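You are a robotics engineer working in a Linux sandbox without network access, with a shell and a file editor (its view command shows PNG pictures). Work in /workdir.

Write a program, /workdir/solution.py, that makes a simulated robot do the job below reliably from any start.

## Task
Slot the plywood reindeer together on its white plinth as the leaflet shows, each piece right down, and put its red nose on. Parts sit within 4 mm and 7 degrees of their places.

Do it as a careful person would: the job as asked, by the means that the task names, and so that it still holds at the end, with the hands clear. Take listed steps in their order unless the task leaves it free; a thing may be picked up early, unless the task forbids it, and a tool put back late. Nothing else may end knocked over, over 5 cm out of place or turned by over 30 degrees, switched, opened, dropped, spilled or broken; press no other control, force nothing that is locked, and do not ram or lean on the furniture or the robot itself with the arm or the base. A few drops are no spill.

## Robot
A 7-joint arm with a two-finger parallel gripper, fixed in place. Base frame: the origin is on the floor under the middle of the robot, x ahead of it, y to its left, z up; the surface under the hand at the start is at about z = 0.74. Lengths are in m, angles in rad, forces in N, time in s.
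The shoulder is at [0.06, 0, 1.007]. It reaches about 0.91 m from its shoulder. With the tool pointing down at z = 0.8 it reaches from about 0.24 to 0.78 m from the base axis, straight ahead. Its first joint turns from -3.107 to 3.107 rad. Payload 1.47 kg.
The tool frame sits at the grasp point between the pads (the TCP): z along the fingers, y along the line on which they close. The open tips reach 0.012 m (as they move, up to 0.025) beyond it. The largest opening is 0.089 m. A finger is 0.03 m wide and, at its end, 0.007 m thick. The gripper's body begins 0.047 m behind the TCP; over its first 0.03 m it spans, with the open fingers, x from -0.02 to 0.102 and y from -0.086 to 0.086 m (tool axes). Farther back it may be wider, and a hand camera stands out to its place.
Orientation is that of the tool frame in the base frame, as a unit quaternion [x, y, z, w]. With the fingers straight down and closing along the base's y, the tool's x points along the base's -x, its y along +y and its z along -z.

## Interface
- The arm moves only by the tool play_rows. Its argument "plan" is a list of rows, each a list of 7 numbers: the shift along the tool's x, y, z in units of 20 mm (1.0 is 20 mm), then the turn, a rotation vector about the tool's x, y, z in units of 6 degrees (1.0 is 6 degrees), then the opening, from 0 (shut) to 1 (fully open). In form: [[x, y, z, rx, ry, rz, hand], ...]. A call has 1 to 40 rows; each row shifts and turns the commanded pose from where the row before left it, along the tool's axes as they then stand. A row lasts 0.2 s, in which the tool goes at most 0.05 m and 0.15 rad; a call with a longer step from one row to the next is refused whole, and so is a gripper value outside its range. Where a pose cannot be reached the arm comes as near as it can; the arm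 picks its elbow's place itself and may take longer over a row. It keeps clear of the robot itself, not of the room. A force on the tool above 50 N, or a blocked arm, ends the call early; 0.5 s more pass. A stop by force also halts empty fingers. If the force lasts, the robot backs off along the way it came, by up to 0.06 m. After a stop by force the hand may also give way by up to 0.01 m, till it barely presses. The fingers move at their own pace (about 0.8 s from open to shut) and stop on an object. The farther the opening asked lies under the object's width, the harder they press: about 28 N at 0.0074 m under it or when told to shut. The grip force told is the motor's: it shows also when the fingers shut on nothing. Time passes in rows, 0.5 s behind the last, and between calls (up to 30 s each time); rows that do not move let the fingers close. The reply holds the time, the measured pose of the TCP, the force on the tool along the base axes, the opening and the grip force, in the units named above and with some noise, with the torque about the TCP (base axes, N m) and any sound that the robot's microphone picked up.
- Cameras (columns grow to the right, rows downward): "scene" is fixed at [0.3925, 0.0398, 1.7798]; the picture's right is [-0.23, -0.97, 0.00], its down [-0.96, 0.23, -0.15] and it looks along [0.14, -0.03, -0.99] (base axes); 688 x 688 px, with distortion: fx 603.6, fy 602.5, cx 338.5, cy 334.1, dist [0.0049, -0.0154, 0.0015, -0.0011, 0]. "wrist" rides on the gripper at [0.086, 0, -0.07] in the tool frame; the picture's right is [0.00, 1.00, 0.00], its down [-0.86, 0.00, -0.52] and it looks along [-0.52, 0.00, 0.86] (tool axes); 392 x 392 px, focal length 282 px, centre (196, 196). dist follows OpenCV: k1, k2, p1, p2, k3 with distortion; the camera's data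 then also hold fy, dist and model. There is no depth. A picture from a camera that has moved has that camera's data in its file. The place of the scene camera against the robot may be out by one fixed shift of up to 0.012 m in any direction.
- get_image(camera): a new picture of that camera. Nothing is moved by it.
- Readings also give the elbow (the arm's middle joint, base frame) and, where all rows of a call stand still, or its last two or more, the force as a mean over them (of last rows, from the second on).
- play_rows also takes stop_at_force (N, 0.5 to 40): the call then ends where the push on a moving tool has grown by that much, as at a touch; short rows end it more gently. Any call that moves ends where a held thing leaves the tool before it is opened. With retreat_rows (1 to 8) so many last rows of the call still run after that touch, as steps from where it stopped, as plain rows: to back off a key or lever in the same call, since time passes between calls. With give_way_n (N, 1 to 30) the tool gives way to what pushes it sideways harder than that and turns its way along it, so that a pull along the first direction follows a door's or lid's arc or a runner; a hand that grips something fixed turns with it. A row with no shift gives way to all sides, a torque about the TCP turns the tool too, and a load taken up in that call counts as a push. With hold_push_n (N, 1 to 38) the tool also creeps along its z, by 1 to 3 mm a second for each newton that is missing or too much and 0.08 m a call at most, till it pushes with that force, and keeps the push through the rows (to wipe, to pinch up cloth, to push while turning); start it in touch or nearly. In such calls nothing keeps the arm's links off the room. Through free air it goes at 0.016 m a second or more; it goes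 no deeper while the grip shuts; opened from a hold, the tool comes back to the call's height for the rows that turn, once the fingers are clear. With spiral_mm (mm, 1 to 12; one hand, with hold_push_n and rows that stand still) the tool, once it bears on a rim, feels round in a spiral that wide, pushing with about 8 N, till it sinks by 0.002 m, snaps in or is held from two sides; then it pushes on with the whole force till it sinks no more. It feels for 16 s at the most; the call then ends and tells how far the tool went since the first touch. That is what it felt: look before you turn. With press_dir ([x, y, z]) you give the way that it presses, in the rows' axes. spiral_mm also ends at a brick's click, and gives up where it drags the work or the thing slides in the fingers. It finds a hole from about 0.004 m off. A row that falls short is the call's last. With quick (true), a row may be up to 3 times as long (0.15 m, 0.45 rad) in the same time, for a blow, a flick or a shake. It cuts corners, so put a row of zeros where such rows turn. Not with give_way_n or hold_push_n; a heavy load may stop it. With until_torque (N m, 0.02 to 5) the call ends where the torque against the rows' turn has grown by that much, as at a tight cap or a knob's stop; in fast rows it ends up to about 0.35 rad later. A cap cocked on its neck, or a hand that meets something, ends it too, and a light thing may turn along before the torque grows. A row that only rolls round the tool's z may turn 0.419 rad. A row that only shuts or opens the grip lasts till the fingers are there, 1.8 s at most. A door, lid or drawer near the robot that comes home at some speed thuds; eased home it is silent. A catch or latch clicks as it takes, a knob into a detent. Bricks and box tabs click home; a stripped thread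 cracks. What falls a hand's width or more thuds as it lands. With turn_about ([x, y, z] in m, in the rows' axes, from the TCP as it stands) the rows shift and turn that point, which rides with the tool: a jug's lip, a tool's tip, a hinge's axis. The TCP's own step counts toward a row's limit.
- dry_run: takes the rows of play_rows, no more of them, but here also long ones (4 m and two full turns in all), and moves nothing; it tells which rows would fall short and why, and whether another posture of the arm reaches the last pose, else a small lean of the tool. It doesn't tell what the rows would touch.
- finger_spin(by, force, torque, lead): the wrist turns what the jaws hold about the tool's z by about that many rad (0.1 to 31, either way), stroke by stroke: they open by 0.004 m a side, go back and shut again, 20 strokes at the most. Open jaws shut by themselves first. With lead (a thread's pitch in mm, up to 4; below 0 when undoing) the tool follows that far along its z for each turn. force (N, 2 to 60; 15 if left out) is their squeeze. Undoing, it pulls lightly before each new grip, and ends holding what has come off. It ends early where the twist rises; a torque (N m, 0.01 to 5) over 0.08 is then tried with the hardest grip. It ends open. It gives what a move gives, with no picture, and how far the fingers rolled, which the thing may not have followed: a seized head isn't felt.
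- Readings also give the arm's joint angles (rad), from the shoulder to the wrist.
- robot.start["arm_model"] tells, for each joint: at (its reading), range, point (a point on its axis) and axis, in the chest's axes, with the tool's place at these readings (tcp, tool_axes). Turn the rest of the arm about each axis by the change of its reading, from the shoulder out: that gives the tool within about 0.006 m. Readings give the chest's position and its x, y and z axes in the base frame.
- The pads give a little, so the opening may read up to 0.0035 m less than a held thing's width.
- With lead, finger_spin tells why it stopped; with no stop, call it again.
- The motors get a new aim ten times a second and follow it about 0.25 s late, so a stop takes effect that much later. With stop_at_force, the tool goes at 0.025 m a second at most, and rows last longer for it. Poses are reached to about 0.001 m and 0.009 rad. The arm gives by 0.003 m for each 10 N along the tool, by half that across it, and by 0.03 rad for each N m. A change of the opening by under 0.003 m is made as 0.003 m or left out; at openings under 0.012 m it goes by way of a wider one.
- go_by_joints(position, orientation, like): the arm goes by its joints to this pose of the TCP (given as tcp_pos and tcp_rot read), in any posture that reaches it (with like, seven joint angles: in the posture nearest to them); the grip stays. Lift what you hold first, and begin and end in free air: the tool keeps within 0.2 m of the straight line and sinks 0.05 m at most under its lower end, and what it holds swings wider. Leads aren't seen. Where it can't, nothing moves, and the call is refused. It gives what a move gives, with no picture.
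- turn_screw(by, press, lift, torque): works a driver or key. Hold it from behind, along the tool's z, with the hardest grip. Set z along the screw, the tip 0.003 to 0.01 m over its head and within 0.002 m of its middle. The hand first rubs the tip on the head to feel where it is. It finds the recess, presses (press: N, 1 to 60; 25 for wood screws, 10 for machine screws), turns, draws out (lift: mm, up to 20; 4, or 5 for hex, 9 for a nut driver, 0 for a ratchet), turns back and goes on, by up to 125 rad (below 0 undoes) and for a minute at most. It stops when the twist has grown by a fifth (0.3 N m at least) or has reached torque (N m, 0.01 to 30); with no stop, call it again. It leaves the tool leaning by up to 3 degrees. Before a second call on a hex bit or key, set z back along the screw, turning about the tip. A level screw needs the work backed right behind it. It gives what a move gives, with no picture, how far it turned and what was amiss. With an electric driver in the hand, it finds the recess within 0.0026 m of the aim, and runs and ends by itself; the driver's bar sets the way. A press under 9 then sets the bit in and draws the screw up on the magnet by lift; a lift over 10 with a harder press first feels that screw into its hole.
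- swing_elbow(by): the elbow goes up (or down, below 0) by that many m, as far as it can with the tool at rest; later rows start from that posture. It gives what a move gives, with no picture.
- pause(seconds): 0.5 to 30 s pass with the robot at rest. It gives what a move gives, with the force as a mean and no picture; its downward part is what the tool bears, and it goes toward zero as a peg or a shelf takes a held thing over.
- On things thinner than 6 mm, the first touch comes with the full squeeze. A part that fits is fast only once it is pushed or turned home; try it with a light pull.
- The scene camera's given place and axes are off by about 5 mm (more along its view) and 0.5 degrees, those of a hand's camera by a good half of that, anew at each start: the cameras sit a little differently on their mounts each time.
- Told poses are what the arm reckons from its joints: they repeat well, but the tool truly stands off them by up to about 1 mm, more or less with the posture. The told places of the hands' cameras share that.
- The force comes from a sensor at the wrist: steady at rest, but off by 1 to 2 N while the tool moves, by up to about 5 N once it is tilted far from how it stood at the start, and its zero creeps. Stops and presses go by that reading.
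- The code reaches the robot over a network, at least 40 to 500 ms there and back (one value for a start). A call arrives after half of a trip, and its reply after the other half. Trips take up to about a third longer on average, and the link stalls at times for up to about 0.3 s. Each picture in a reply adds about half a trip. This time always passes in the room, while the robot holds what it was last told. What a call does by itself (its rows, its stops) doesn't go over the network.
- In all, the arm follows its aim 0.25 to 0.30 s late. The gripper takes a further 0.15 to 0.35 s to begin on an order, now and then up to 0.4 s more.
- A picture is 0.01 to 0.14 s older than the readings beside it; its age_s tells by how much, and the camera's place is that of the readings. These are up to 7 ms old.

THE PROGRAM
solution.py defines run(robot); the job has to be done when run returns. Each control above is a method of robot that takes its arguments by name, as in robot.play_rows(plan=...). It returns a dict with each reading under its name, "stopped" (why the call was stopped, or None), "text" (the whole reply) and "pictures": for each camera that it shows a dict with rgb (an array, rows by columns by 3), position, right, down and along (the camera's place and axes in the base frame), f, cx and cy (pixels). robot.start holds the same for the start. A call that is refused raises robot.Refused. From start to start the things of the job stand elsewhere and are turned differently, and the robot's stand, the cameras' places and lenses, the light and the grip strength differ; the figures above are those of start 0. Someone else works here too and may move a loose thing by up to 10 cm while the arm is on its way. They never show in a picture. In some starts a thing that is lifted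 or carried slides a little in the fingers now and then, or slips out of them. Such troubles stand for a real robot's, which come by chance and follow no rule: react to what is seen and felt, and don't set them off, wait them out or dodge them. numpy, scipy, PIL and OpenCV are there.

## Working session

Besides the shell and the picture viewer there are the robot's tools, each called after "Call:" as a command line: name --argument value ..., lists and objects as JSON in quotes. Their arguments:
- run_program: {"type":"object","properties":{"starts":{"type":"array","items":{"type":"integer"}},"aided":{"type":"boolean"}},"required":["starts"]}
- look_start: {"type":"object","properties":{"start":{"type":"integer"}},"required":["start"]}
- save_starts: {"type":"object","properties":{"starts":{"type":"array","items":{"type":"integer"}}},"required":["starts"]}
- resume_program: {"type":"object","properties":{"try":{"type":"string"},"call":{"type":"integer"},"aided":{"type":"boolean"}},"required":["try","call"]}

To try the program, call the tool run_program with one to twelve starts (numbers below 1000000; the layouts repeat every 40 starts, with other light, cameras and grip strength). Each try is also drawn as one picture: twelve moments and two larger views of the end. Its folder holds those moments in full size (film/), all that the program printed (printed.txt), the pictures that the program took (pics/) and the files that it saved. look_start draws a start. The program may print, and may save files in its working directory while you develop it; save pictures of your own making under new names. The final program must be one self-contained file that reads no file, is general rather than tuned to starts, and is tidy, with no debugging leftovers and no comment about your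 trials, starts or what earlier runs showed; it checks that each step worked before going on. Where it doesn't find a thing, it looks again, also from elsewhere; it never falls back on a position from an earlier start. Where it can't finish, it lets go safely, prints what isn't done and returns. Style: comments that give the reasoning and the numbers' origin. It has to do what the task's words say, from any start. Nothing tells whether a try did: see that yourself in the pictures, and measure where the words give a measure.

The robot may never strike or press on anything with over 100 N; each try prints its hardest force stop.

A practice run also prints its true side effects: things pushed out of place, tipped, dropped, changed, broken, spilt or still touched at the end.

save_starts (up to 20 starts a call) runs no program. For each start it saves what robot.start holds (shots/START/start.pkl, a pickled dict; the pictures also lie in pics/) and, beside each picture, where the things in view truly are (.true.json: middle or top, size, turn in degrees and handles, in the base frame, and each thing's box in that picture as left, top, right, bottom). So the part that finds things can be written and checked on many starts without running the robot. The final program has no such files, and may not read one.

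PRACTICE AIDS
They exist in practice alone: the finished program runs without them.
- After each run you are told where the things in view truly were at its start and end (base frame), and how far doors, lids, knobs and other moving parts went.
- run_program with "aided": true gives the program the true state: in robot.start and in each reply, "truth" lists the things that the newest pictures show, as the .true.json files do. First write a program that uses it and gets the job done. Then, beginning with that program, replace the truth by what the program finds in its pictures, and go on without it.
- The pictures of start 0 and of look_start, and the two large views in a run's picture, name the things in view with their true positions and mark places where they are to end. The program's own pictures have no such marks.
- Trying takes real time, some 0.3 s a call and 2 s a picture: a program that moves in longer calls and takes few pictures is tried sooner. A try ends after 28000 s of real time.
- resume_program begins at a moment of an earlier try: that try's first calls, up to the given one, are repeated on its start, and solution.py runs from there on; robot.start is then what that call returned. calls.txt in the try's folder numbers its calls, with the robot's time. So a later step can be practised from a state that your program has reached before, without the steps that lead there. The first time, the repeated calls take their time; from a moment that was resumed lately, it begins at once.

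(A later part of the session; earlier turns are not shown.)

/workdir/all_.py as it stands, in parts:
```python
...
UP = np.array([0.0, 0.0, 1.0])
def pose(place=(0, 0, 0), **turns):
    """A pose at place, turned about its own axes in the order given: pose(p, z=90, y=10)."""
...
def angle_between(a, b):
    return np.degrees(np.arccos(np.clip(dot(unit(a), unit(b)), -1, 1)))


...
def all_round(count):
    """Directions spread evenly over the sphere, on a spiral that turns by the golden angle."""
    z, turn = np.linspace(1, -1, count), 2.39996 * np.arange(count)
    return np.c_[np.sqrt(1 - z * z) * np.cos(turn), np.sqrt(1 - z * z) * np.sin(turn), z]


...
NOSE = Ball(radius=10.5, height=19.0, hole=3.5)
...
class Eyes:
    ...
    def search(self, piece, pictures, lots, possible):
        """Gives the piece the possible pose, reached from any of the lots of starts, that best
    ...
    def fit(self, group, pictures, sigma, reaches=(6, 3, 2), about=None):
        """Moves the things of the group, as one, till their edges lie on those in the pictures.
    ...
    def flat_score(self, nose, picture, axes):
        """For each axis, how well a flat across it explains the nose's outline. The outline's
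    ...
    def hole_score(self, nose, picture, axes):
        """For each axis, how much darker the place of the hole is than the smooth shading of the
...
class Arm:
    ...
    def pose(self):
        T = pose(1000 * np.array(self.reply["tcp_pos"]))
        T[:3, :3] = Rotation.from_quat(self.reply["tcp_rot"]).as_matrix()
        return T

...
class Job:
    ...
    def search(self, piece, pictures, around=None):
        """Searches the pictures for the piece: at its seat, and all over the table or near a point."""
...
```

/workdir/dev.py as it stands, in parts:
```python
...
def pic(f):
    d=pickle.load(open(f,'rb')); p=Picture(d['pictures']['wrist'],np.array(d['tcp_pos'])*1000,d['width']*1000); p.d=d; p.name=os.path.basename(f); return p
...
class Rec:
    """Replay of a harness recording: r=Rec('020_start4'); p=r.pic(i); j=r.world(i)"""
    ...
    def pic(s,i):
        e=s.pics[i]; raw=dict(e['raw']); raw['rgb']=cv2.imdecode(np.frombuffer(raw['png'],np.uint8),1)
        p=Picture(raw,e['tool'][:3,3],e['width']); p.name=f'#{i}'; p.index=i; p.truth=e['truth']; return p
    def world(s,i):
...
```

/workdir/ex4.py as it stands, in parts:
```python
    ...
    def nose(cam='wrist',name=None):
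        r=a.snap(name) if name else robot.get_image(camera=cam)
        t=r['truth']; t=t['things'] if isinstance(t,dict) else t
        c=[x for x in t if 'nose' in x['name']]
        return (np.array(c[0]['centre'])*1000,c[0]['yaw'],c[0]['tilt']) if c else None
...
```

View /workdir/m.png

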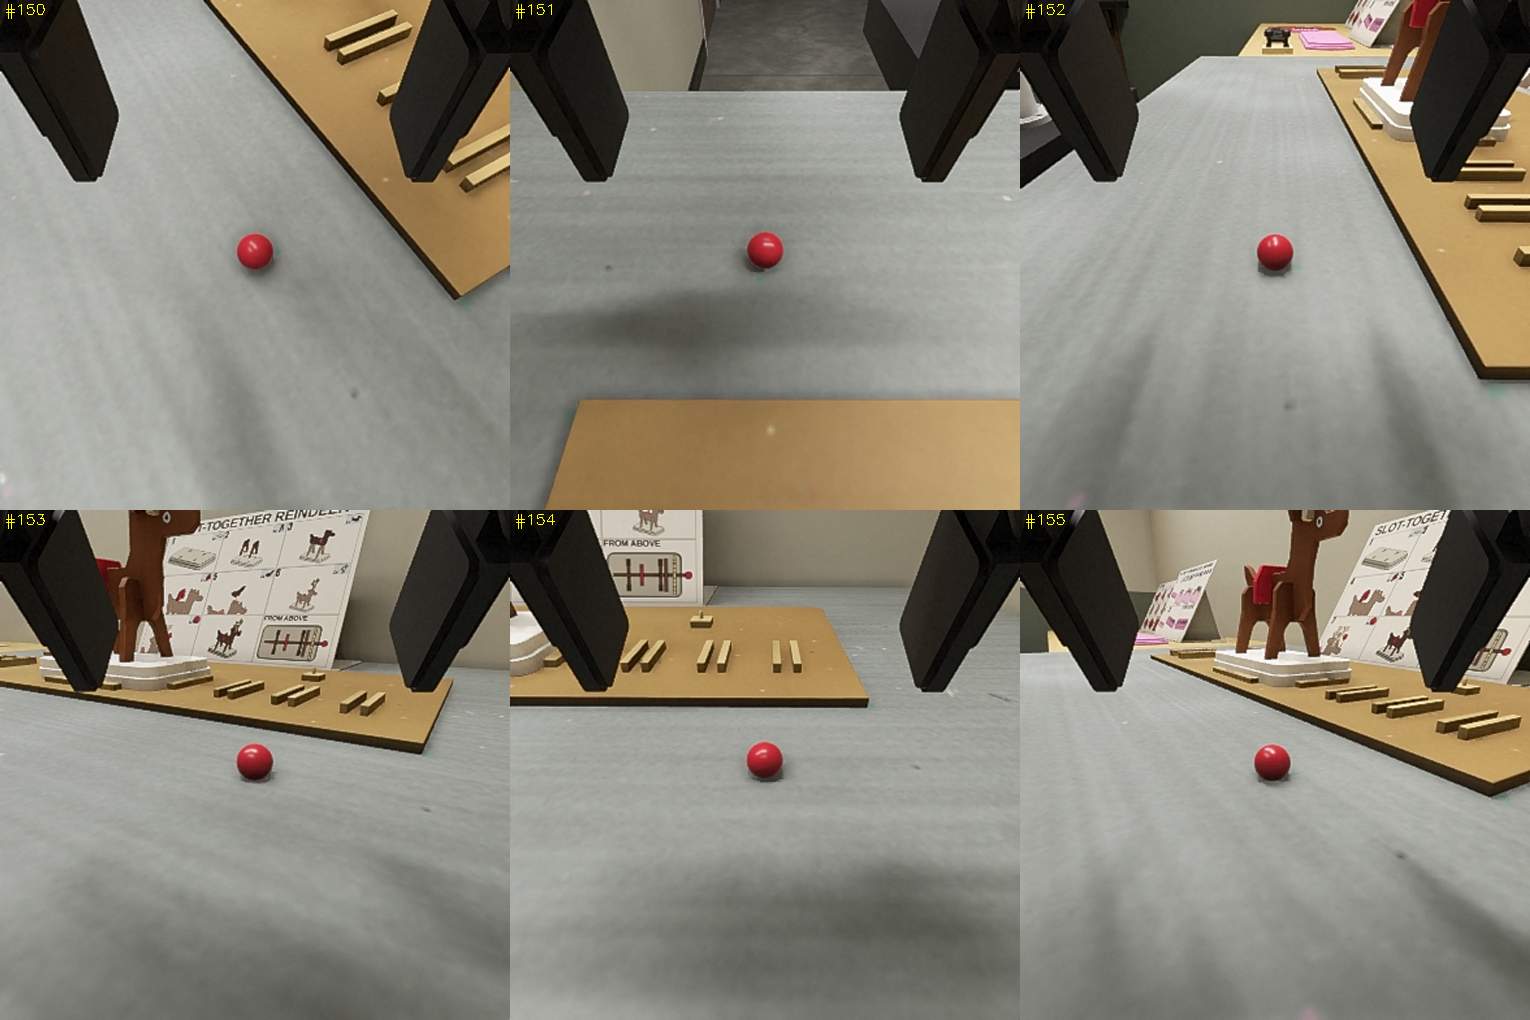

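```bash
cd /workdir && cat > t33.py <<'E'
from dev import *
axes=all_round(1500); axes=np.vstack([UP,axes[angle_between(axes,UP)>45]]); tl=angle_between(axes,UP)
out=[]
for f in sorted(glob.glob('runs/0[23]*/log.txt')):
    run=f.split('/')[1]; L=[l for l in open(f) if 'find_axis' in l and 'T:' in l]
    if not L: continue
    r=Rec(run)
    for l in L:
        ids=list(map(int,re.findall(r'#(\d+)',l))); true=int(re.search(r'T:\S+ tilt(\d+)',l).group(1))
        if len(ids)<5: continue
        j=r.world(ids[-1]); nose=j.by['nose']; E=j.eyes; c=nose.place; F=[];H=[]
        for i in ids:
            p=r.pic(i); nose.pose=pose(c-NOSE.centre)
            if E.fit([nose],[p],[1.5,1.5,1.5,.01,.01,.01],(4,2,2))>0.3: F.append(E.flat_score(nose,p,axes)); H.append(E.hole_score(nose,p,axes)+0*tl)
        out.append((run,ids[0],true,np.array(F),np.array(H)))
pickle.dump((axes,out),open('axis2.pkl','wb'))
for run,i,true,F,H in out:
    s=(F+60*H).sum(0); b=s[1:].argmax()+1
    if true<70 or tl[b]<70 or abs(tl[b]-true)>15: print(run,i,'true',true,'best tilted %.0f margin over upright %.1f (flat %.1f hole %.1f)'%(tl[b],s[b]-s[0],F.sum(0)[b]-F.sum(0)[0],60*(H.sum(0)[b]-H.sum(0)[0])))
print(len(out))
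E
python3 t33.py
```

```text
030_start6 113 true 56 best tilted 49 margin over upright 13.3 (flat 13.6 hole -0.3)
030_start6 163 true 56 best tilted 53 margin over upright 22.0 (flat 27.6 hole -5.6)
030_start6 204 true 0 best tilted 95 margin over upright -13.4 (flat 0.2 hole -13.6)
030_start6 216 true 56 best tilted 46 margin over upright 5.7 (flat 6.1 hole -0.4)
030_start6 259 true 56 best tilted 54 margin over upright 30.9 (flat 36.1 hole -5.2)
030_start6 345 true 56 best tilted 58 margin over upright 21.9 (flat 27.2 hole -5.4)
030_start6 385 true 0 best tilted 49 margin over upright -8.1 (flat -7.0 hole -1.1)
030_start6 426 true 56 best tilted 50 margin over upright 16.2 (flat 18.9 hole -2.7)
030_start6 452 true 56 best tilted 46 margin over upright 19.2 (flat 21.3 hole -2.2)
030_start6 495 true 0 best tilted 60 margin over upright -8.2 (flat -2.9 hole -5.3)
030_start6 550 true 0 best tilted 60 margin over upright -10.9 (flat 2.1 hole -13.0)
030_start6 591 true 56 best tilted 46 margin over upright 7.2 (flat 8.7 hole -1.5)
030_start6 615 true 56 best tilted 45 margin over upright 3.0 (flat 6.0 hole -3.0)
034_start28 67 true 0 best tilted 99 margin over upright 8.8 (flat 11.0 hole -2.2)
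034_start28 79 true 56 best tilted 47 margin over upright -2.2 (flat -1.1 hole -1.1)
034_start28 105 true 56 best tilted 48 margin over upright 3.0 (flat 6.0 hole -3.0)
034_start28 117 true 0 best tilted 52 margin over upright -1.9 (flat 2.8 hole -4.7)
034_start33 84 true 56 best tilted 51 margin over upright 1.2 (flat 1.2 hole 0.0)
034_start33 113 true 56 best tilted 55 margin over upright 8.9 (flat 10.9 hole -2.0)
034_start33 125 true 0 best tilted 60 margin over upright -7.9 (flat -2.4 hole -5.5)
036_start16 124 true 0 best tilted 48 margin over upright -3.8 (flat -1.4 hole -2.4)
036_start34 138 true 56 best tilted 56 margin over upright 23.2 (flat 25.8 hole -2.6)
036_start34 150 true 0 best tilted 48 margin over upright 0.5 (flat 0.5 hole 0.0)
036_start34 162 true 0 best tilted 48 margin over upright 1.0 (flat 1.0 hole 0.0)
036_start34 174 true 0 best tilted 48 margin over upright 1.2 (flat 1.2 hole 0.0)
036_start34 188 true 0 best tilted 47 margin over upright 5.6 (flat 5.6 hole 0.0)
59
```

```bash
cd /workdir && ls && wc -l src/* && cat mk.py && cat src/a_geom.py src/b_kit.py
```

```text
all_.py
asm4.py
axis.pkl
axis2.pkl
br.sh
bundle.py
dev.py
diag.py
e1.py
e10.py
e11.py
e2.py
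e3.py
e4.py
e5.py
e6.py
e7.py
e8.py
e9.py
ed.py
ex1.py
ex2.py
ex3.py
ex4.py
ex5.py
ex6.py
ex7.py
ex_asm.py
fake.py
harness.py
lg.sh
lib.py
m.png
m1.png
mk.py
mont.py
o2.txt
pics
refine.py
refined.pkl
runs
shots
show.py
solution.py
src
src_bak1
src_bak2
src_bak3
src_old
start0
t1.py
t10.py
t11.py
t12.py
t13.py
t14.py
t15.py
t16.py
t17.py
t18.py
t19.py
t2.py
t20.py
t21.py
t22.py
t23.py
t24.py
t25.py
t26.py
t27.py
t28.py
t29.py
t2b.py
t3.py
t30.py
t31.py
t32.py
t33.py
t4.py
t5.py
t6.py
t7.py
t8.py
t9.py
tab.py
tr.py
v.py
vis0.py
   271 src/a_geom.py
   218 src/b_kit.py
   418 src/c_vision.py
   141 src/d_arm.py
   430 src/e_plan.py
   461 src/f_job.py
  1939 total
import sys,pickle,base64
PARTS=['a_geom','b_kit','c_vision','d_arm','e_plan','f_job']
s=''.join(open(f'/workdir/src/{p}.py').read() for p in PARTS)
for extra in sys.argv[1:]:
    if extra.endswith('.py'): s+=open(extra).read()
    elif '@' in extra:
        run,call=extra.split('@'); d=pickle.load(open(f'/workdir/runs/{run}/rec.pkl','rb'))
        st=next(e['state'] for e in d['pics'] if e['call']>int(call))
        import numpy as np
        def plain(x):
            if isinstance(x,np.ndarray): return x.tolist()
            if isinstance(x,dict): return {k:plain(v) for k,v in x.items()}
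            if isinstance(x,(list,tuple)): return [plain(v) for v in x]
            return x.item() if isinstance(x,np.generic) else x
        s+='\n_RESUME = %r\n'%(plain(dict(st,shoulder=d['shoulder'],call=int(call))),)
    else: s+='\n_DROP = dict(%s)\n'%extra
compile(s,'solution.py','exec'); open('/workdir/solution.py','w').write(s)
from contextlib import suppress
from copy import copy
from dataclasses import dataclass
from functools import cache, cached_property
from itertools import islice, product, takewhile

import cv2
import numpy as np
from scipy.spatial import cKDTree
from scipy.spatial.transform import Rotation

# --------------------------------------------------------------------------------------------------
# Poses: 4 x 4 matrices (or stacks of them), in millimetres and degrees
# --------------------------------------------------------------------------------------------------

inv = np.linalg.inv
norm = np.linalg.norm
UP = np.array([0.0, 0.0, 1.0])


def pose(place=(0, 0, 0), **turns):
    """A pose at place, turned about its own axes in the order given: pose(p, z=90, y=10)."""
    T = np.eye(4)
    T[:3, 3] = place
    for axis, angle in turns.items():
        T[:3, :3] = T[:3, :3] @ Rotation.from_euler(axis, angle, degrees=True).as_matrix()
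    return T


def twisted(twist):
    """The pose for six numbers, a shift and a rotation vector; or a stack of poses for rows."""
    twist = np.array(twist, float)
    rows = twist.reshape(-1, 6)
    T = np.tile(np.eye(4), (len(rows), 1, 1))
    T[:, :3, 3] = rows[:, :3]
    T[:, :3, :3] = Rotation.from_rotvec(rows[:, 3:], degrees=True).as_matrix()
    return T.reshape(*twist.shape[:-1], 4, 4)


def twist_of(T):
    turn = Rotation.from_matrix(T[..., :3, :3]).as_rotvec(degrees=True)
    return np.concatenate([T[..., :3, 3], turn], -1)


def raised(T, height):
    return pose(height * UP) @ T


def apply(T, points):
    """Points carried by a pose; for a stack of poses, one set of points for each."""
    points = np.asarray(points, float)
    shift = T[..., :3, 3] if points.ndim == 1 else T[..., None, :3, 3]
    return points @ np.swapaxes(T[..., :3, :3], -1, -2) + shift


def unit(v):
    return v / (norm(v, axis=-1, keepdims=True) + 1e-12)


def dot(a, b):
    return (a * b).sum(-1)


def angle_between(a, b):
    return np.degrees(np.arccos(np.clip(dot(unit(a), unit(b)), -1, 1)))


def turn_between(a, b):
    """The rotation vector of the shortest turn from direction a to direction b."""
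    return unit(np.cross(a, b)) * angle_between(a, b)[..., None]


def tipped(axis):
    """The shortest turn that takes z to the axis, as a pose (or a stack, for several axes)."""
    turn = turn_between(UP, axis + [1e-6, 0, 0])
    return twisted(np.concatenate([0 * turn, turn], -1))


def heading(direction):
    return np.degrees(np.arctan2(direction[..., 1], direction[..., 0]))


def wrap(angle):
    return (angle + 180) % 360 - 180


def ramp(value, low, high):
    """0 at low, 1 at high, straight in between."""
    return np.clip((value - low) / (high - low), 0, 1)


def spaced(low, high, step):
    """From low to high, both included, in equal steps no longer than step."""
    return np.linspace(low, high, int(np.ceil(abs(high - low) / step)) + 1)


def lattice(*axes):
    return np.stack(np.meshgrid(*axes, indexing="ij"), -1).reshape(-1, len(axes))


def circle(radius, count):
    turn = np.linspace(0, 2 * np.pi, count, endpoint=False)
    return radius * np.c_[np.cos(turn), np.sin(turn), 0 * turn]


def all_round(count):
    """Directions spread evenly over the sphere, on a spiral that turns by the golden angle."""
    z, turn = np.linspace(1, -1, count), 2.39996 * np.arange(count)
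    return np.c_[np.sqrt(1 - z * z) * np.cos(turn), np.sqrt(1 - z * z) * np.sin(turn), z]


# --------------------------------------------------------------------------------------------------
# Shapes: what room they take, what they hide, and which of their edges a camera sees
# --------------------------------------------------------------------------------------------------

class Prism:
    """An outline in the x-z plane of frame, given anticlockwise, with a thickness along y."""

    def __init__(self, outline, thick, frame=np.eye(4), holes=(), bevel=0.5, creases=True):
        self.loops = [np.array(outline, float)] + [np.array(hole, float)[::-1] for hole in holes]
        self.corners = np.vstack(self.loops)
        self.sides = np.vstack([np.roll(loop, -1, 0) - loop for loop in self.loops])
        self.half, self.bevel, self.creases = thick / 2, bevel, creases
        self.frame, self.local = frame, inv(frame)
        self.low, self.high = self.corners.min(0), self.corners.max(0)
        self.centre = apply(frame, np.insert((self.low + self.high) / 2, 1, 0))
        self.radius = np.hypot(norm(self.high - self.low) / 2, self.half)
        self.samples = None

    def contains(self, xz):
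        a, d = self.corners, self.sides
        x, z = xz[:, :1], xz[:, 1:]
        crossing = a[:, 0] + (z - a[:, 1]) * d[:, 0] / (d[:, 1] + 1e-9)
        return (((a[:, 1] > z) != (a[:, 1] + d[:, 1] > z)) & (x < crossing)).sum(1) % 2 == 1

    def skin(self, step):
        """Points all over the surface and along its edges, about step apart."""
        rim = np.vstack([a + np.outer(spaced(0, 1, step / norm(d))[:-1], d)
                         for a, d in zip(self.corners, self.sides)])
        face = lattice(*(spaced(a, b, step)[1:-1] for a, b in zip(self.low, self.high)))
        face = face[self.contains(face)]
        points = [np.insert(rim, 1, y, axis=1) for y in spaced(-self.half, self.half, step)]
        points += [np.insert(face, 1, y, axis=1) for y in (-self.half, self.half)]
        return apply(self.frame, np.vstack(points))

    def patches(self, step):
        """The surface as patches step long: their middles, and their normals scaled by the area."""
        face = lattice(*(np.arange(a + step / 2, b, step) for a, b in zip(self.low, self.high)))
        face = face[self.contains(face)]
        ends = np.cumsum(norm(self.sides, axis=1))
        run = np.arange(step / 2, ends[-1], step)
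        side = np.searchsorted(ends, run)
        along = unit(self.sides[side])
        rim = self.corners[side] + self.sides[side] + along * (run - ends[side])[:, None]
        points = [np.insert(rim, 1, 0, axis=1)]
        areas = [np.insert(along[:, ::-1] * [1, -1], 1, 0, axis=1) * step * 2 * self.half]
        for sign in (-1, 1):
            points.append(np.insert(face, 1, sign * self.half, axis=1))
            areas.append(np.tile([0, sign * step ** 2, 0], (len(face), 1)))
        return apply(self.frame, np.vstack(points)), np.vstack(areas) @ self.frame[:3, :3].T

    def polygons(self, eye):
        """Polygons that together cover the prism in any picture."""
        near, far = (apply(self.frame, np.insert(self.loops[0], 1, y, axis=1))
                     for y in (-self.half, self.half))
        return [near, far, *np.stack([near, np.roll(near, 1, 0), np.roll(far, 1, 0), far], 1)]

    def hides(self, eye, points):
        """Whether the prism lies between each point and the eye."""
        hidden = norm(np.cross(self.centre - points, unit(eye - points)), axis=1) < self.radius
        if not hidden.any():
            return hidden
        start = apply(self.local, points[hidden])
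        ray = apply(self.local, eye) - start
        # The stretch of each ray between the two faces, laid into the outline's plane.
        t = (np.array([-self.half, self.half]) - start[:, 1:2]) / (ray[:, 1:2] + 1e-9)
        t = np.clip(np.sort(t), 0, 1)
        p = (start + ray * t[:, :1])[:, ::2]
        d = (ray * (t[:, 1:] - t[:, :1]))[:, None, ::2]
        gap, side = self.corners - p[:, None], self.sides
        det = d[..., 0] * side[:, 1] - d[..., 1] * side[:, 0] + 1e-12
        s = (gap[..., 0] * side[:, 1] - gap[..., 1] * side[:, 0]) / det
        u = (gap[..., 0] * d[..., 1] - gap[..., 1] * d[..., 0]) / det
        crossed = ((s > 0) & (s < 1) & (u >= 0) & (u < 1)).any(1)
        hidden[hidden] = (t[:, 1] > t[:, 0]) & (crossed | self.contains(p))
        return hidden

    def sample_edges(self):
        """Rows of: point, direction, normals of the two faces that meet there, convex, bevel."""
        across, rows = np.array([0, 1.0, 0]), []
        for loop in self.loops:
            corners = np.insert(loop, 1, 0, axis=1)
            sides = np.roll(corners, -1, 0) - corners
            normals = unit(np.cross(across, sides))
            for corner, side, normal, last in zip(corners, sides, normals, np.roll(normals, 1, 0)):
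                # Samples stay 1 mm off the corners, where the picture's blur bends an edge.
                length = norm(side)
                for s in np.arange(1.25 + (length - 2.5) % 1.5 / 2, length - 1, 1.5):
                    for face in (across, -across):
                        point = corner + side * s / length + face * self.half
                        point -= (face + normal) * self.bevel
                        rows.append([*point, *unit(side), *normal, *face, 1, self.bevel])
                for y in np.linspace(-0.55, 0.55, 5) * self.half:
                    convex = dot(last, side) < 0
                    rows.append([*(corner + across * y), *across, *normal, *last, convex, 0])
        return np.array(rows)

    def edges(self, eye):
        """Edge points that face the eye, their outward normals across the line of sight, and
        which of them lie on the silhouette (the others are creases between two visible faces)."""
        if self.samples is None:
            self.samples = self.sample_edges()
        point, along, n1, n2, convex, bevel = np.split(self.samples, [3, 6, 9, 12, 13], axis=1)
        sight = unit(apply(self.local, eye) - point)
        c1, c2 = dot(n1, sight), dot(n2, sight)
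        rim = (c1 * c2 < 0) & (convex[:, 0] > 0)
        # A crease shows if its faces differ by 25 degrees and neither is seen nearly edge on.
        crease = (np.minimum(c1, c2) > 0.25) & (dot(n1, n2) < 0.9) & self.creases
        out = unit(np.cross(along, sight))
        out *= np.where(dot(out, n1 + n2) < 0, -1, 1)[:, None]
        point = point + bevel * np.where(rim[:, None], out, unit(n1 + n2))
        keep = rim | crease
        return apply(self.frame, point[keep]), out[keep] @ self.frame[:3, :3].T, rim[keep]


def box(x, y, z, frame=np.eye(4)):
    """The prism between the given limits along each axis of frame."""
    (x0, x1), (y0, y1), (z0, z1) = sorted(x), sorted(y), sorted(z)
    outline = [(x0, z0), (x1, z0), (x1, z1), (x0, z1)]
    return Prism(outline, y1 - y0, frame @ pose((0, (y0 + y1) / 2, 0)))


class Ball:
    """A ball that stands on a flat in the plane z = 0, with a hole in the middle of the flat."""

    def __init__(self, radius, height, hole):
        self.radius, self.hole = radius, hole
        self.centre = np.array([0, 0, height - radius])

    def patches(self, step):
        normals = all_round(int(4 * np.pi * (self.radius / step) ** 2))
        points = self.centre + self.radius * normals
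        points[:, 2] = np.maximum(points[:, 2], 0)
        return points, normals * step ** 2

    def skin(self, step):
        return self.patches(step)[0]

    def polygons(self, eye):
        return [self.centre + self.radius * self.horizon(eye)]

    def hides(self, eye, points):
        ray, to_centre = unit(eye - points), self.centre - points
        return (dot(ray, to_centre) > 3) & (norm(np.cross(to_centre, ray), axis=1) < self.radius)

    def horizon(self, eye):
        """The sphere's normals along its silhouette."""
        sight, sine = unit(eye - self.centre), self.radius / norm(eye - self.centre)
        return apply(tipped(sight), circle(np.sqrt(1 - sine ** 2), 60) + sine * UP)

    def edges(self, eye):
        """The whole sphere's silhouette, so that it serves whichever way the flat is turned."""
        out = self.horizon(eye)
        return self.centre + self.radius * out, out, np.ones(len(out), bool)

    def cut(self, axes, sight, outward):
        """For each axis, how far the flat draws the silhouette in along each outward direction."""
        toward, aside = -axes @ outward.T, abs(axes @ sight)[:, None]
        reach = np.minimum(self.centre[2] / (self.radius * np.hypot(toward, aside) + 1e-9), 1)
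        angle = np.maximum(np.arccos(reach) - np.arctan2(aside, toward), 0)
        return self.radius * (1 - np.cos(angle))


# --------------------------------------------------------------------------------------------------
# The kit. Its measures were taken from wrist pictures rectified onto the faces of the parts.
# A piece's frame has x along the ply, y across it and z up, with the origin at its lower edge.
# --------------------------------------------------------------------------------------------------

def mirrored(half):
    return half + [(-x, z) for x, z in reversed(half)]


def rounded(length, width, radius):
    """The outline of a rectangle with round corners."""
    return [(sx * (length / 2 - radius) + radius * np.cos(np.radians(start + a)),
             sz * (width / 2 - radius) + radius * np.sin(np.radians(start + a)))
            for sx, sz, start in ((1, 1, 0), (-1, 1, 90), (-1, -1, 180), (1, -1, 270))
            for a in (0, 22.5, 45, 67.5, 90)]


PLY = 9.0
LEGS = mirrored([
    (8.3, 57), (15.1, 49.1), (26.9, 13.5), (26, 2.5), (27.5, 0), (40.5, 0), (42, 2.5), (42.2, 12.1),
    (29.8, 69.2), (28.6, 92.2), (20.9, 102), (6.4, 102), (5, 99.5), (5, 80)])
SADDLE = mirrored([(5, 24.5), (5, 2.6), (7, 0.3), (28.7, 0.5), (28.7, 26.1), (17.9, 45.7)])
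EARS = mirrored([
    (5, 12), (5, 2.5), (6.9, 0), (14.9, 0.2), (18.9, 11.5), (34.1, 13.6), (45.1, 29.5), (28, 31.2),
    (14.4, 25)])
ANTLERS = mirrored([
    (5, 13.9), (5, 2.5), (7, 0), (15.7, 0.4), (15.9, 26.3), (24.8, 40.5), (45.3, 48.6),
    (52.5, 65.1), (51.4, 69.3), (47.7, 70.8), (44.3, 69.4), (42.8, 66.6), (38.2, 55.7), (31, 52.9),
    (29.6, 56.9), (32.9, 65.3), (28.7, 86.9), (26.7, 90), (23.4, 90.7), (20.4, 89.3), (19, 86),
    (21.1, 71.9), (15, 76.4), (10.6, 76.5), (8, 72.8), (9.4, 68.6), (19.8, 59.4), (18.4, 47.6),
    (5.3, 27)])
BODY = [
    (-65.2, 0.5), (-52, 0.5), (-50, 2.7), (-50, 22), (-40, 22), (-40, 2.7), (-38, 0.5), (38, 0.5),
    (40, 2.7), (40, 22), (50, 22), (50, 2.7), (52, 0.5), (60.5, 0.3), (75.8, 16.5), (79.8, 60.4),
    (87.9, 82.6), (123.9, 82.7), (133.7, 90.4), (133.2, 103.4), (109, 103.5), (100.6, 111.9),
    (97.7, 125.5), (92, 125.7), (89, 123.7), (89.7, 113.4), (79.9, 113.6), (79.4, 123.1),
    (77.6, 125.7), (68, 125.7), (65.2, 123.5), (65.8, 115.5), (55.9, 115.7), (55.4, 123.6),
    (53.8, 126), (46.8, 125), (42.8, 107.9), (38.3, 70.4), (28.2, 56.4), (-1.7, 56.9), (-2.5, 53.7),
    (-2.5, 44.3), (-12.8, 44.4), (-13, 54.1), (-14.8, 56.5), (-58.4, 56.8), (-72.4, 70.1),
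    (-86.9, 75.4), (-86.7, 60.9), (-77.2, 47.7), (-79.4, 14.6)]
NOSE = Ball(radius=10.5, height=19.0, hole=3.5)

# Where a piece is taken by its faces: (x, z) of the fingertips, the best place first. Deep grips
# hold best; the flanks of saddle and ears let the fingers pass beside the body.
FACE_HOLDS = {
    "legs": [(0, 45), (0, 62), (-20, 75), (20, 75), (-30, 20), (30, 20)],
    "body": [(2, 21), (10, 31), (60, 76), (-45, 30), (60, 30), (105, 90)],
    "saddle": [(-23, 14), (23, 14), (0, 26)],
    "ears": [(-23, 11.5), (23, 11.5), (0, 12)],
    "antlers": [(-22, 32), (22, 32), (0, 21), (-25, 45), (25, 45)]}
# Where a piece that lies flat is taken by two opposite edges: (x, z) midway between them, the
# direction from one to the other in degrees off x, the width there, and the play to either side.
# The edges are parallel, or a side faces a corner: from a taper the pads would squeeze it out.
EDGE_HOLDS = {
    "legs": [(0, 82, 0, 59, 8), (-28, 37, -15, 17, 8), (28, 37, 15, 17, 8),
             (-34, 7, 0, 16, 0), (34, 7, 0, 16, 0)],
    "body": [(14, 28.5, 90, 56, 8), (-28, 28.5, 90, 56, 8), (62, 78, -20, 46, 4), (-42, 30, 45, 75, 0)],
    "saddle": [(0, 13, 0, 57.4, 8), (0, 23, 90, 45.4, 16), (-2, 17, 29, 62.6, 0), (2, 17, -29, 62.6, 0)],
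    "ears": [(0, 12.5, 90, 25, 8), (-30, 22, 82, 18.3, 4), (30, 22, -82, 18.3, 4)],
    "antlers": [(0, 13, 0, 31.6, 8), (-28, 64, 24, 44, 4), (28, 64, -24, 44, 4),
                (-32, 68.6, 68, 47, 4), (32, 68.6, -68, 47, 4)]}
# Where the nose's centre lies on the pads: beside their middle, and behind their tips. Only with
# the nose near a corner can the hand lean far without the pads touching the table.
BALL_HOLDS = [(0, 7), (0, 5.5), (-5, 5.5), (5, 5.5), (-10, 5), (10, 5)]
PEG = (122.2, 0, 103.6)  # its foot on the body's snout
PLINTH_HEIGHT = 26.0
BOARD_THICKNESS = 9.0
TABLE_END = 650.0  # either side of the board's middle; a wall or another table follows


class Thing:
    """Something in the room. Its shapes are matched with pictures; its rest only takes up room."""

    def __init__(self, name, colour, shapes, rest=(), grain=3.0, at=None):
        self.name, self.colour, self.grain = name, colour, grain
        self.shapes, self.solids = shapes, [*shapes, *rest]
        self.pose = at  # None if unknown; in the base frame, or in the tool frame while it is held
        self.held = False

    @cached_property
    def skin(self):
        return np.vstack([solid.skin(self.grain) for solid in self.solids])

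    @cached_property
    def patches(self):
        """About a hundred patches, whatever the thing's size."""
        area = norm(self.shapes[0].patches(2.0)[1], axis=1).sum()
        return self.shapes[0].patches(np.sqrt(area / 100))

    @cached_property
    def core(self):
        """Points 3 mm under the surface. What the thing merely touches stays away from these."""
        points, areas = self.shapes[0].patches(2.5)
        points = points - 3 * unit(areas)
        if isinstance(self.shapes[0], Ball):
            return points[areas[:, 2] > 0]  # the lower half has the hole for a peg
        return points[cKDTree(self.shapes[0].skin(1.0)).query(points)[0] > 2.7]

    @cached_property
    def middle(self):
        if isinstance(self.shapes[0], Ball):
            return self.shapes[0].centre
        points, areas = self.shapes[0].patches(2.0)
        return np.average(points, 0, norm(areas, axis=1))

    @property
    def place(self):
        return apply(self.pose, self.middle)

    def pose_at(self, tool):
        """Its pose in the base frame when the tool is at the given pose."""
        return tool @ self.pose if self.held else self.pose


class Piece(Thing):
    """A part to be put on. It ends at seat in its parent's frame, after sliding down by travel.
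    Turned about its upright by any multiple of symmetry (degrees) it is the same."""

    def __init__(self, name, colour, shapes, parent, seat, travel, symmetry, rails=None):
        super().__init__(name, colour, shapes)
        self.parent, self.seat, self.travel, self.rails = parent, seat, travel, rails
        self.kind = name.split()[-1]
        self.flat = isinstance(shapes[0], Prism)
        self.twins = np.array([pose(z=angle) for angle in range(0, 360, symmetry)])

    def distinct(self, poses, count):
        """The first count poses that are unlike all before them, by 12 mm at some point."""
        marks = self.middle + 35 * np.eye(3) * self.flat
        points, kept = apply(poses, marks), []
        left = np.ones(len(poses), bool)
        while left.any() and len(kept) < count:
            kept.append(poses[left.argmax()])
            gaps = norm(points[:, None] - apply(kept[-1] @ self.twins, marks), axis=-1)
            left &= gaps.max(2).min(1) > 12
        return np.array(kept)


def make_kit():
    """The board, the plinth, and the pieces in the leaflet's order. Board and plinth have their
    origins in the middle of their tops; the plinth's x points to the reindeer's head."""
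    level = pose(x=90)
    slab = Prism(mirrored([(380, -150), (380, 150)]), BOARD_THICKNESS, raised(level, -4.5), creases=False)
    board = Thing("board", "board", [slab], grain=5.0)
    mortises = [[(x - 5.2, z - 8.5), (x + 5.2, z - 8.5), (x + 5.2, z + 8.5), (x - 5.2, z + 8.5)]
                for x in (-45, 45) for z in (-34, 34)]
    upper = Prism(rounded(204, 114, 15), 20, raised(level, -10), mortises, creases=False)
    lower = Prism(rounded(210, 120, 18), 14, raised(level, -19), creases=False)
    plinth = Thing("plinth", "white", [upper], [lower], grain=5.0)

    def crosswise(name, colour, outline, parent, x, z, travel, rails):
        return Piece(name, colour, [Prism(outline, PLY)], parent, pose((x, 0, z), z=90), travel, 180, rails)

    body = Piece("body", "brown", [Prism(BODY, PLY)], plinth, pose((0, 0, 46)), 44, 360, (-72, 68, 12))
    return board, plinth, [
        crosswise("front legs", "brown", LEGS, plinth, 45, -12, 12, (-48, 48, 12)),
        crosswise("hind legs", "brown", LEGS, plinth, -45, -12, 12, (-48, 48, 12)),
        body,
        crosswise("saddle", "red", SADDLE, body, -7.7, 20.5, 36, (-32, 32, 9)),
        crosswise("ears", "brown", EARS, body, 60.5, 103.8, 22, (-32, 32, 9)),
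        crosswise("antlers", "cream", ANTLERS, body, 84.6, 100.3, 25.5, (-32, 32, 9)),
        Piece("nose", "red", [NOSE], body, pose(PEG), 11, 15)]


def make_leaflet(board):
    """Not the leaflet itself but all the room it may take, in the board's frame: it stands behind
    the board, up to 90 mm off its middle, is 420 mm wide and leans back by 35 degrees."""
    sheet = box((-310, 310), (0, 4), (0, 330), pose((0, 150, -BOARD_THICKNESS), x=-35))
    return Thing("leaflet", None, [], [sheet], grain=8.0, at=board.pose)


def make_racks(board, plinth, pieces):
    """What is glued to the board, in its frame: bars round the plinth, and two rails beside each
    piece or a block under the nose, taken from where the pieces stand at first."""
    floor = inv(board.pose) @ raised(plinth.pose, -PLINTH_HEIGHT)
    parts = []
    for side in (-1, 1):
        parts.append(box((-62, 62), (60.5 * side, 72 * side), (0, 8), floor))
        parts.append(box((105.5 * side, 117 * side), (-36, 36), (0, 8), floor))
    for piece in pieces:
        if piece.pose is None or angle_between(piece.pose[:3, 2], UP) > 10:
            continue
        T = inv(board.pose) @ piece.pose
        floor = pose((*T[:2, 3], 0), z=heading(T[:3, 0]) * piece.flat)
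        if piece.flat:
            *length, height = piece.rails
            parts += [box(length, (5 * side, 12 * side), (0, height), floor) for side in (-1, 1)]
        else:
            parts += [box((-12, 12), (-12, 12), (0, 8), floor), box((-2, 2), (-2, 2), (8, 18), floor)]
    return Thing("racks", "board", [], parts, at=board.pose)


def fingertip(opening):
    """How far the tips reach beyond the TCP: the fingers swing on links 55 mm long."""
    return np.sqrt(55.0 ** 2 - (opening / 2 - 8.9) ** 2) - 30.0


def finger_limits(opening):
    """The two fingers as boxes in the tool frame: thin ends, thick roots, and the links behind."""
    tip, y = fingertip(opening), opening / 2
    limits = [((-15, 15), (y, y + 7), (tip - 14, tip)),
              ((-15, 15), (y, y + 14), (tip - 50, tip - 14)),
              ((-18, 18), (y, y + 26), (tip - 60, tip - 48)),
              ((-18, 18), (y, y + 52 - opening / 9), (tip - 105, tip - 60))]
    return [(x, sorted(np.multiply(y, side)), z) for x, y, z in limits for side in (-1, 1)]


def make_fingers(opening):
    """The fingers as a calibrated wrist camera sees them; their ends show 2.5 mm short of their
    reach, and their side toward the camera is a little wider than the pads."""
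    profile = np.array([(0, -37), (8.6, -37), (8.6, -16.7), (7.5, -16.7), (7.5, 0), (0, 0)])
    profile += (opening / 2, fingertip(opening) - 2.5)
    ends = [Prism(profile, 29.4, pose((0.6, 0, 0), z=side), bevel=0, creases=False) for side in (-90, 90)]
    roots = [box(x, y, (z[0], min(z[1], profile[0, 1] + 2))) for x, y, z in finger_limits(opening)[2:]]
    fingers = Thing("fingers", "black", ends, roots, at=np.eye(4))
    fingers.held = True
    return fingers
```

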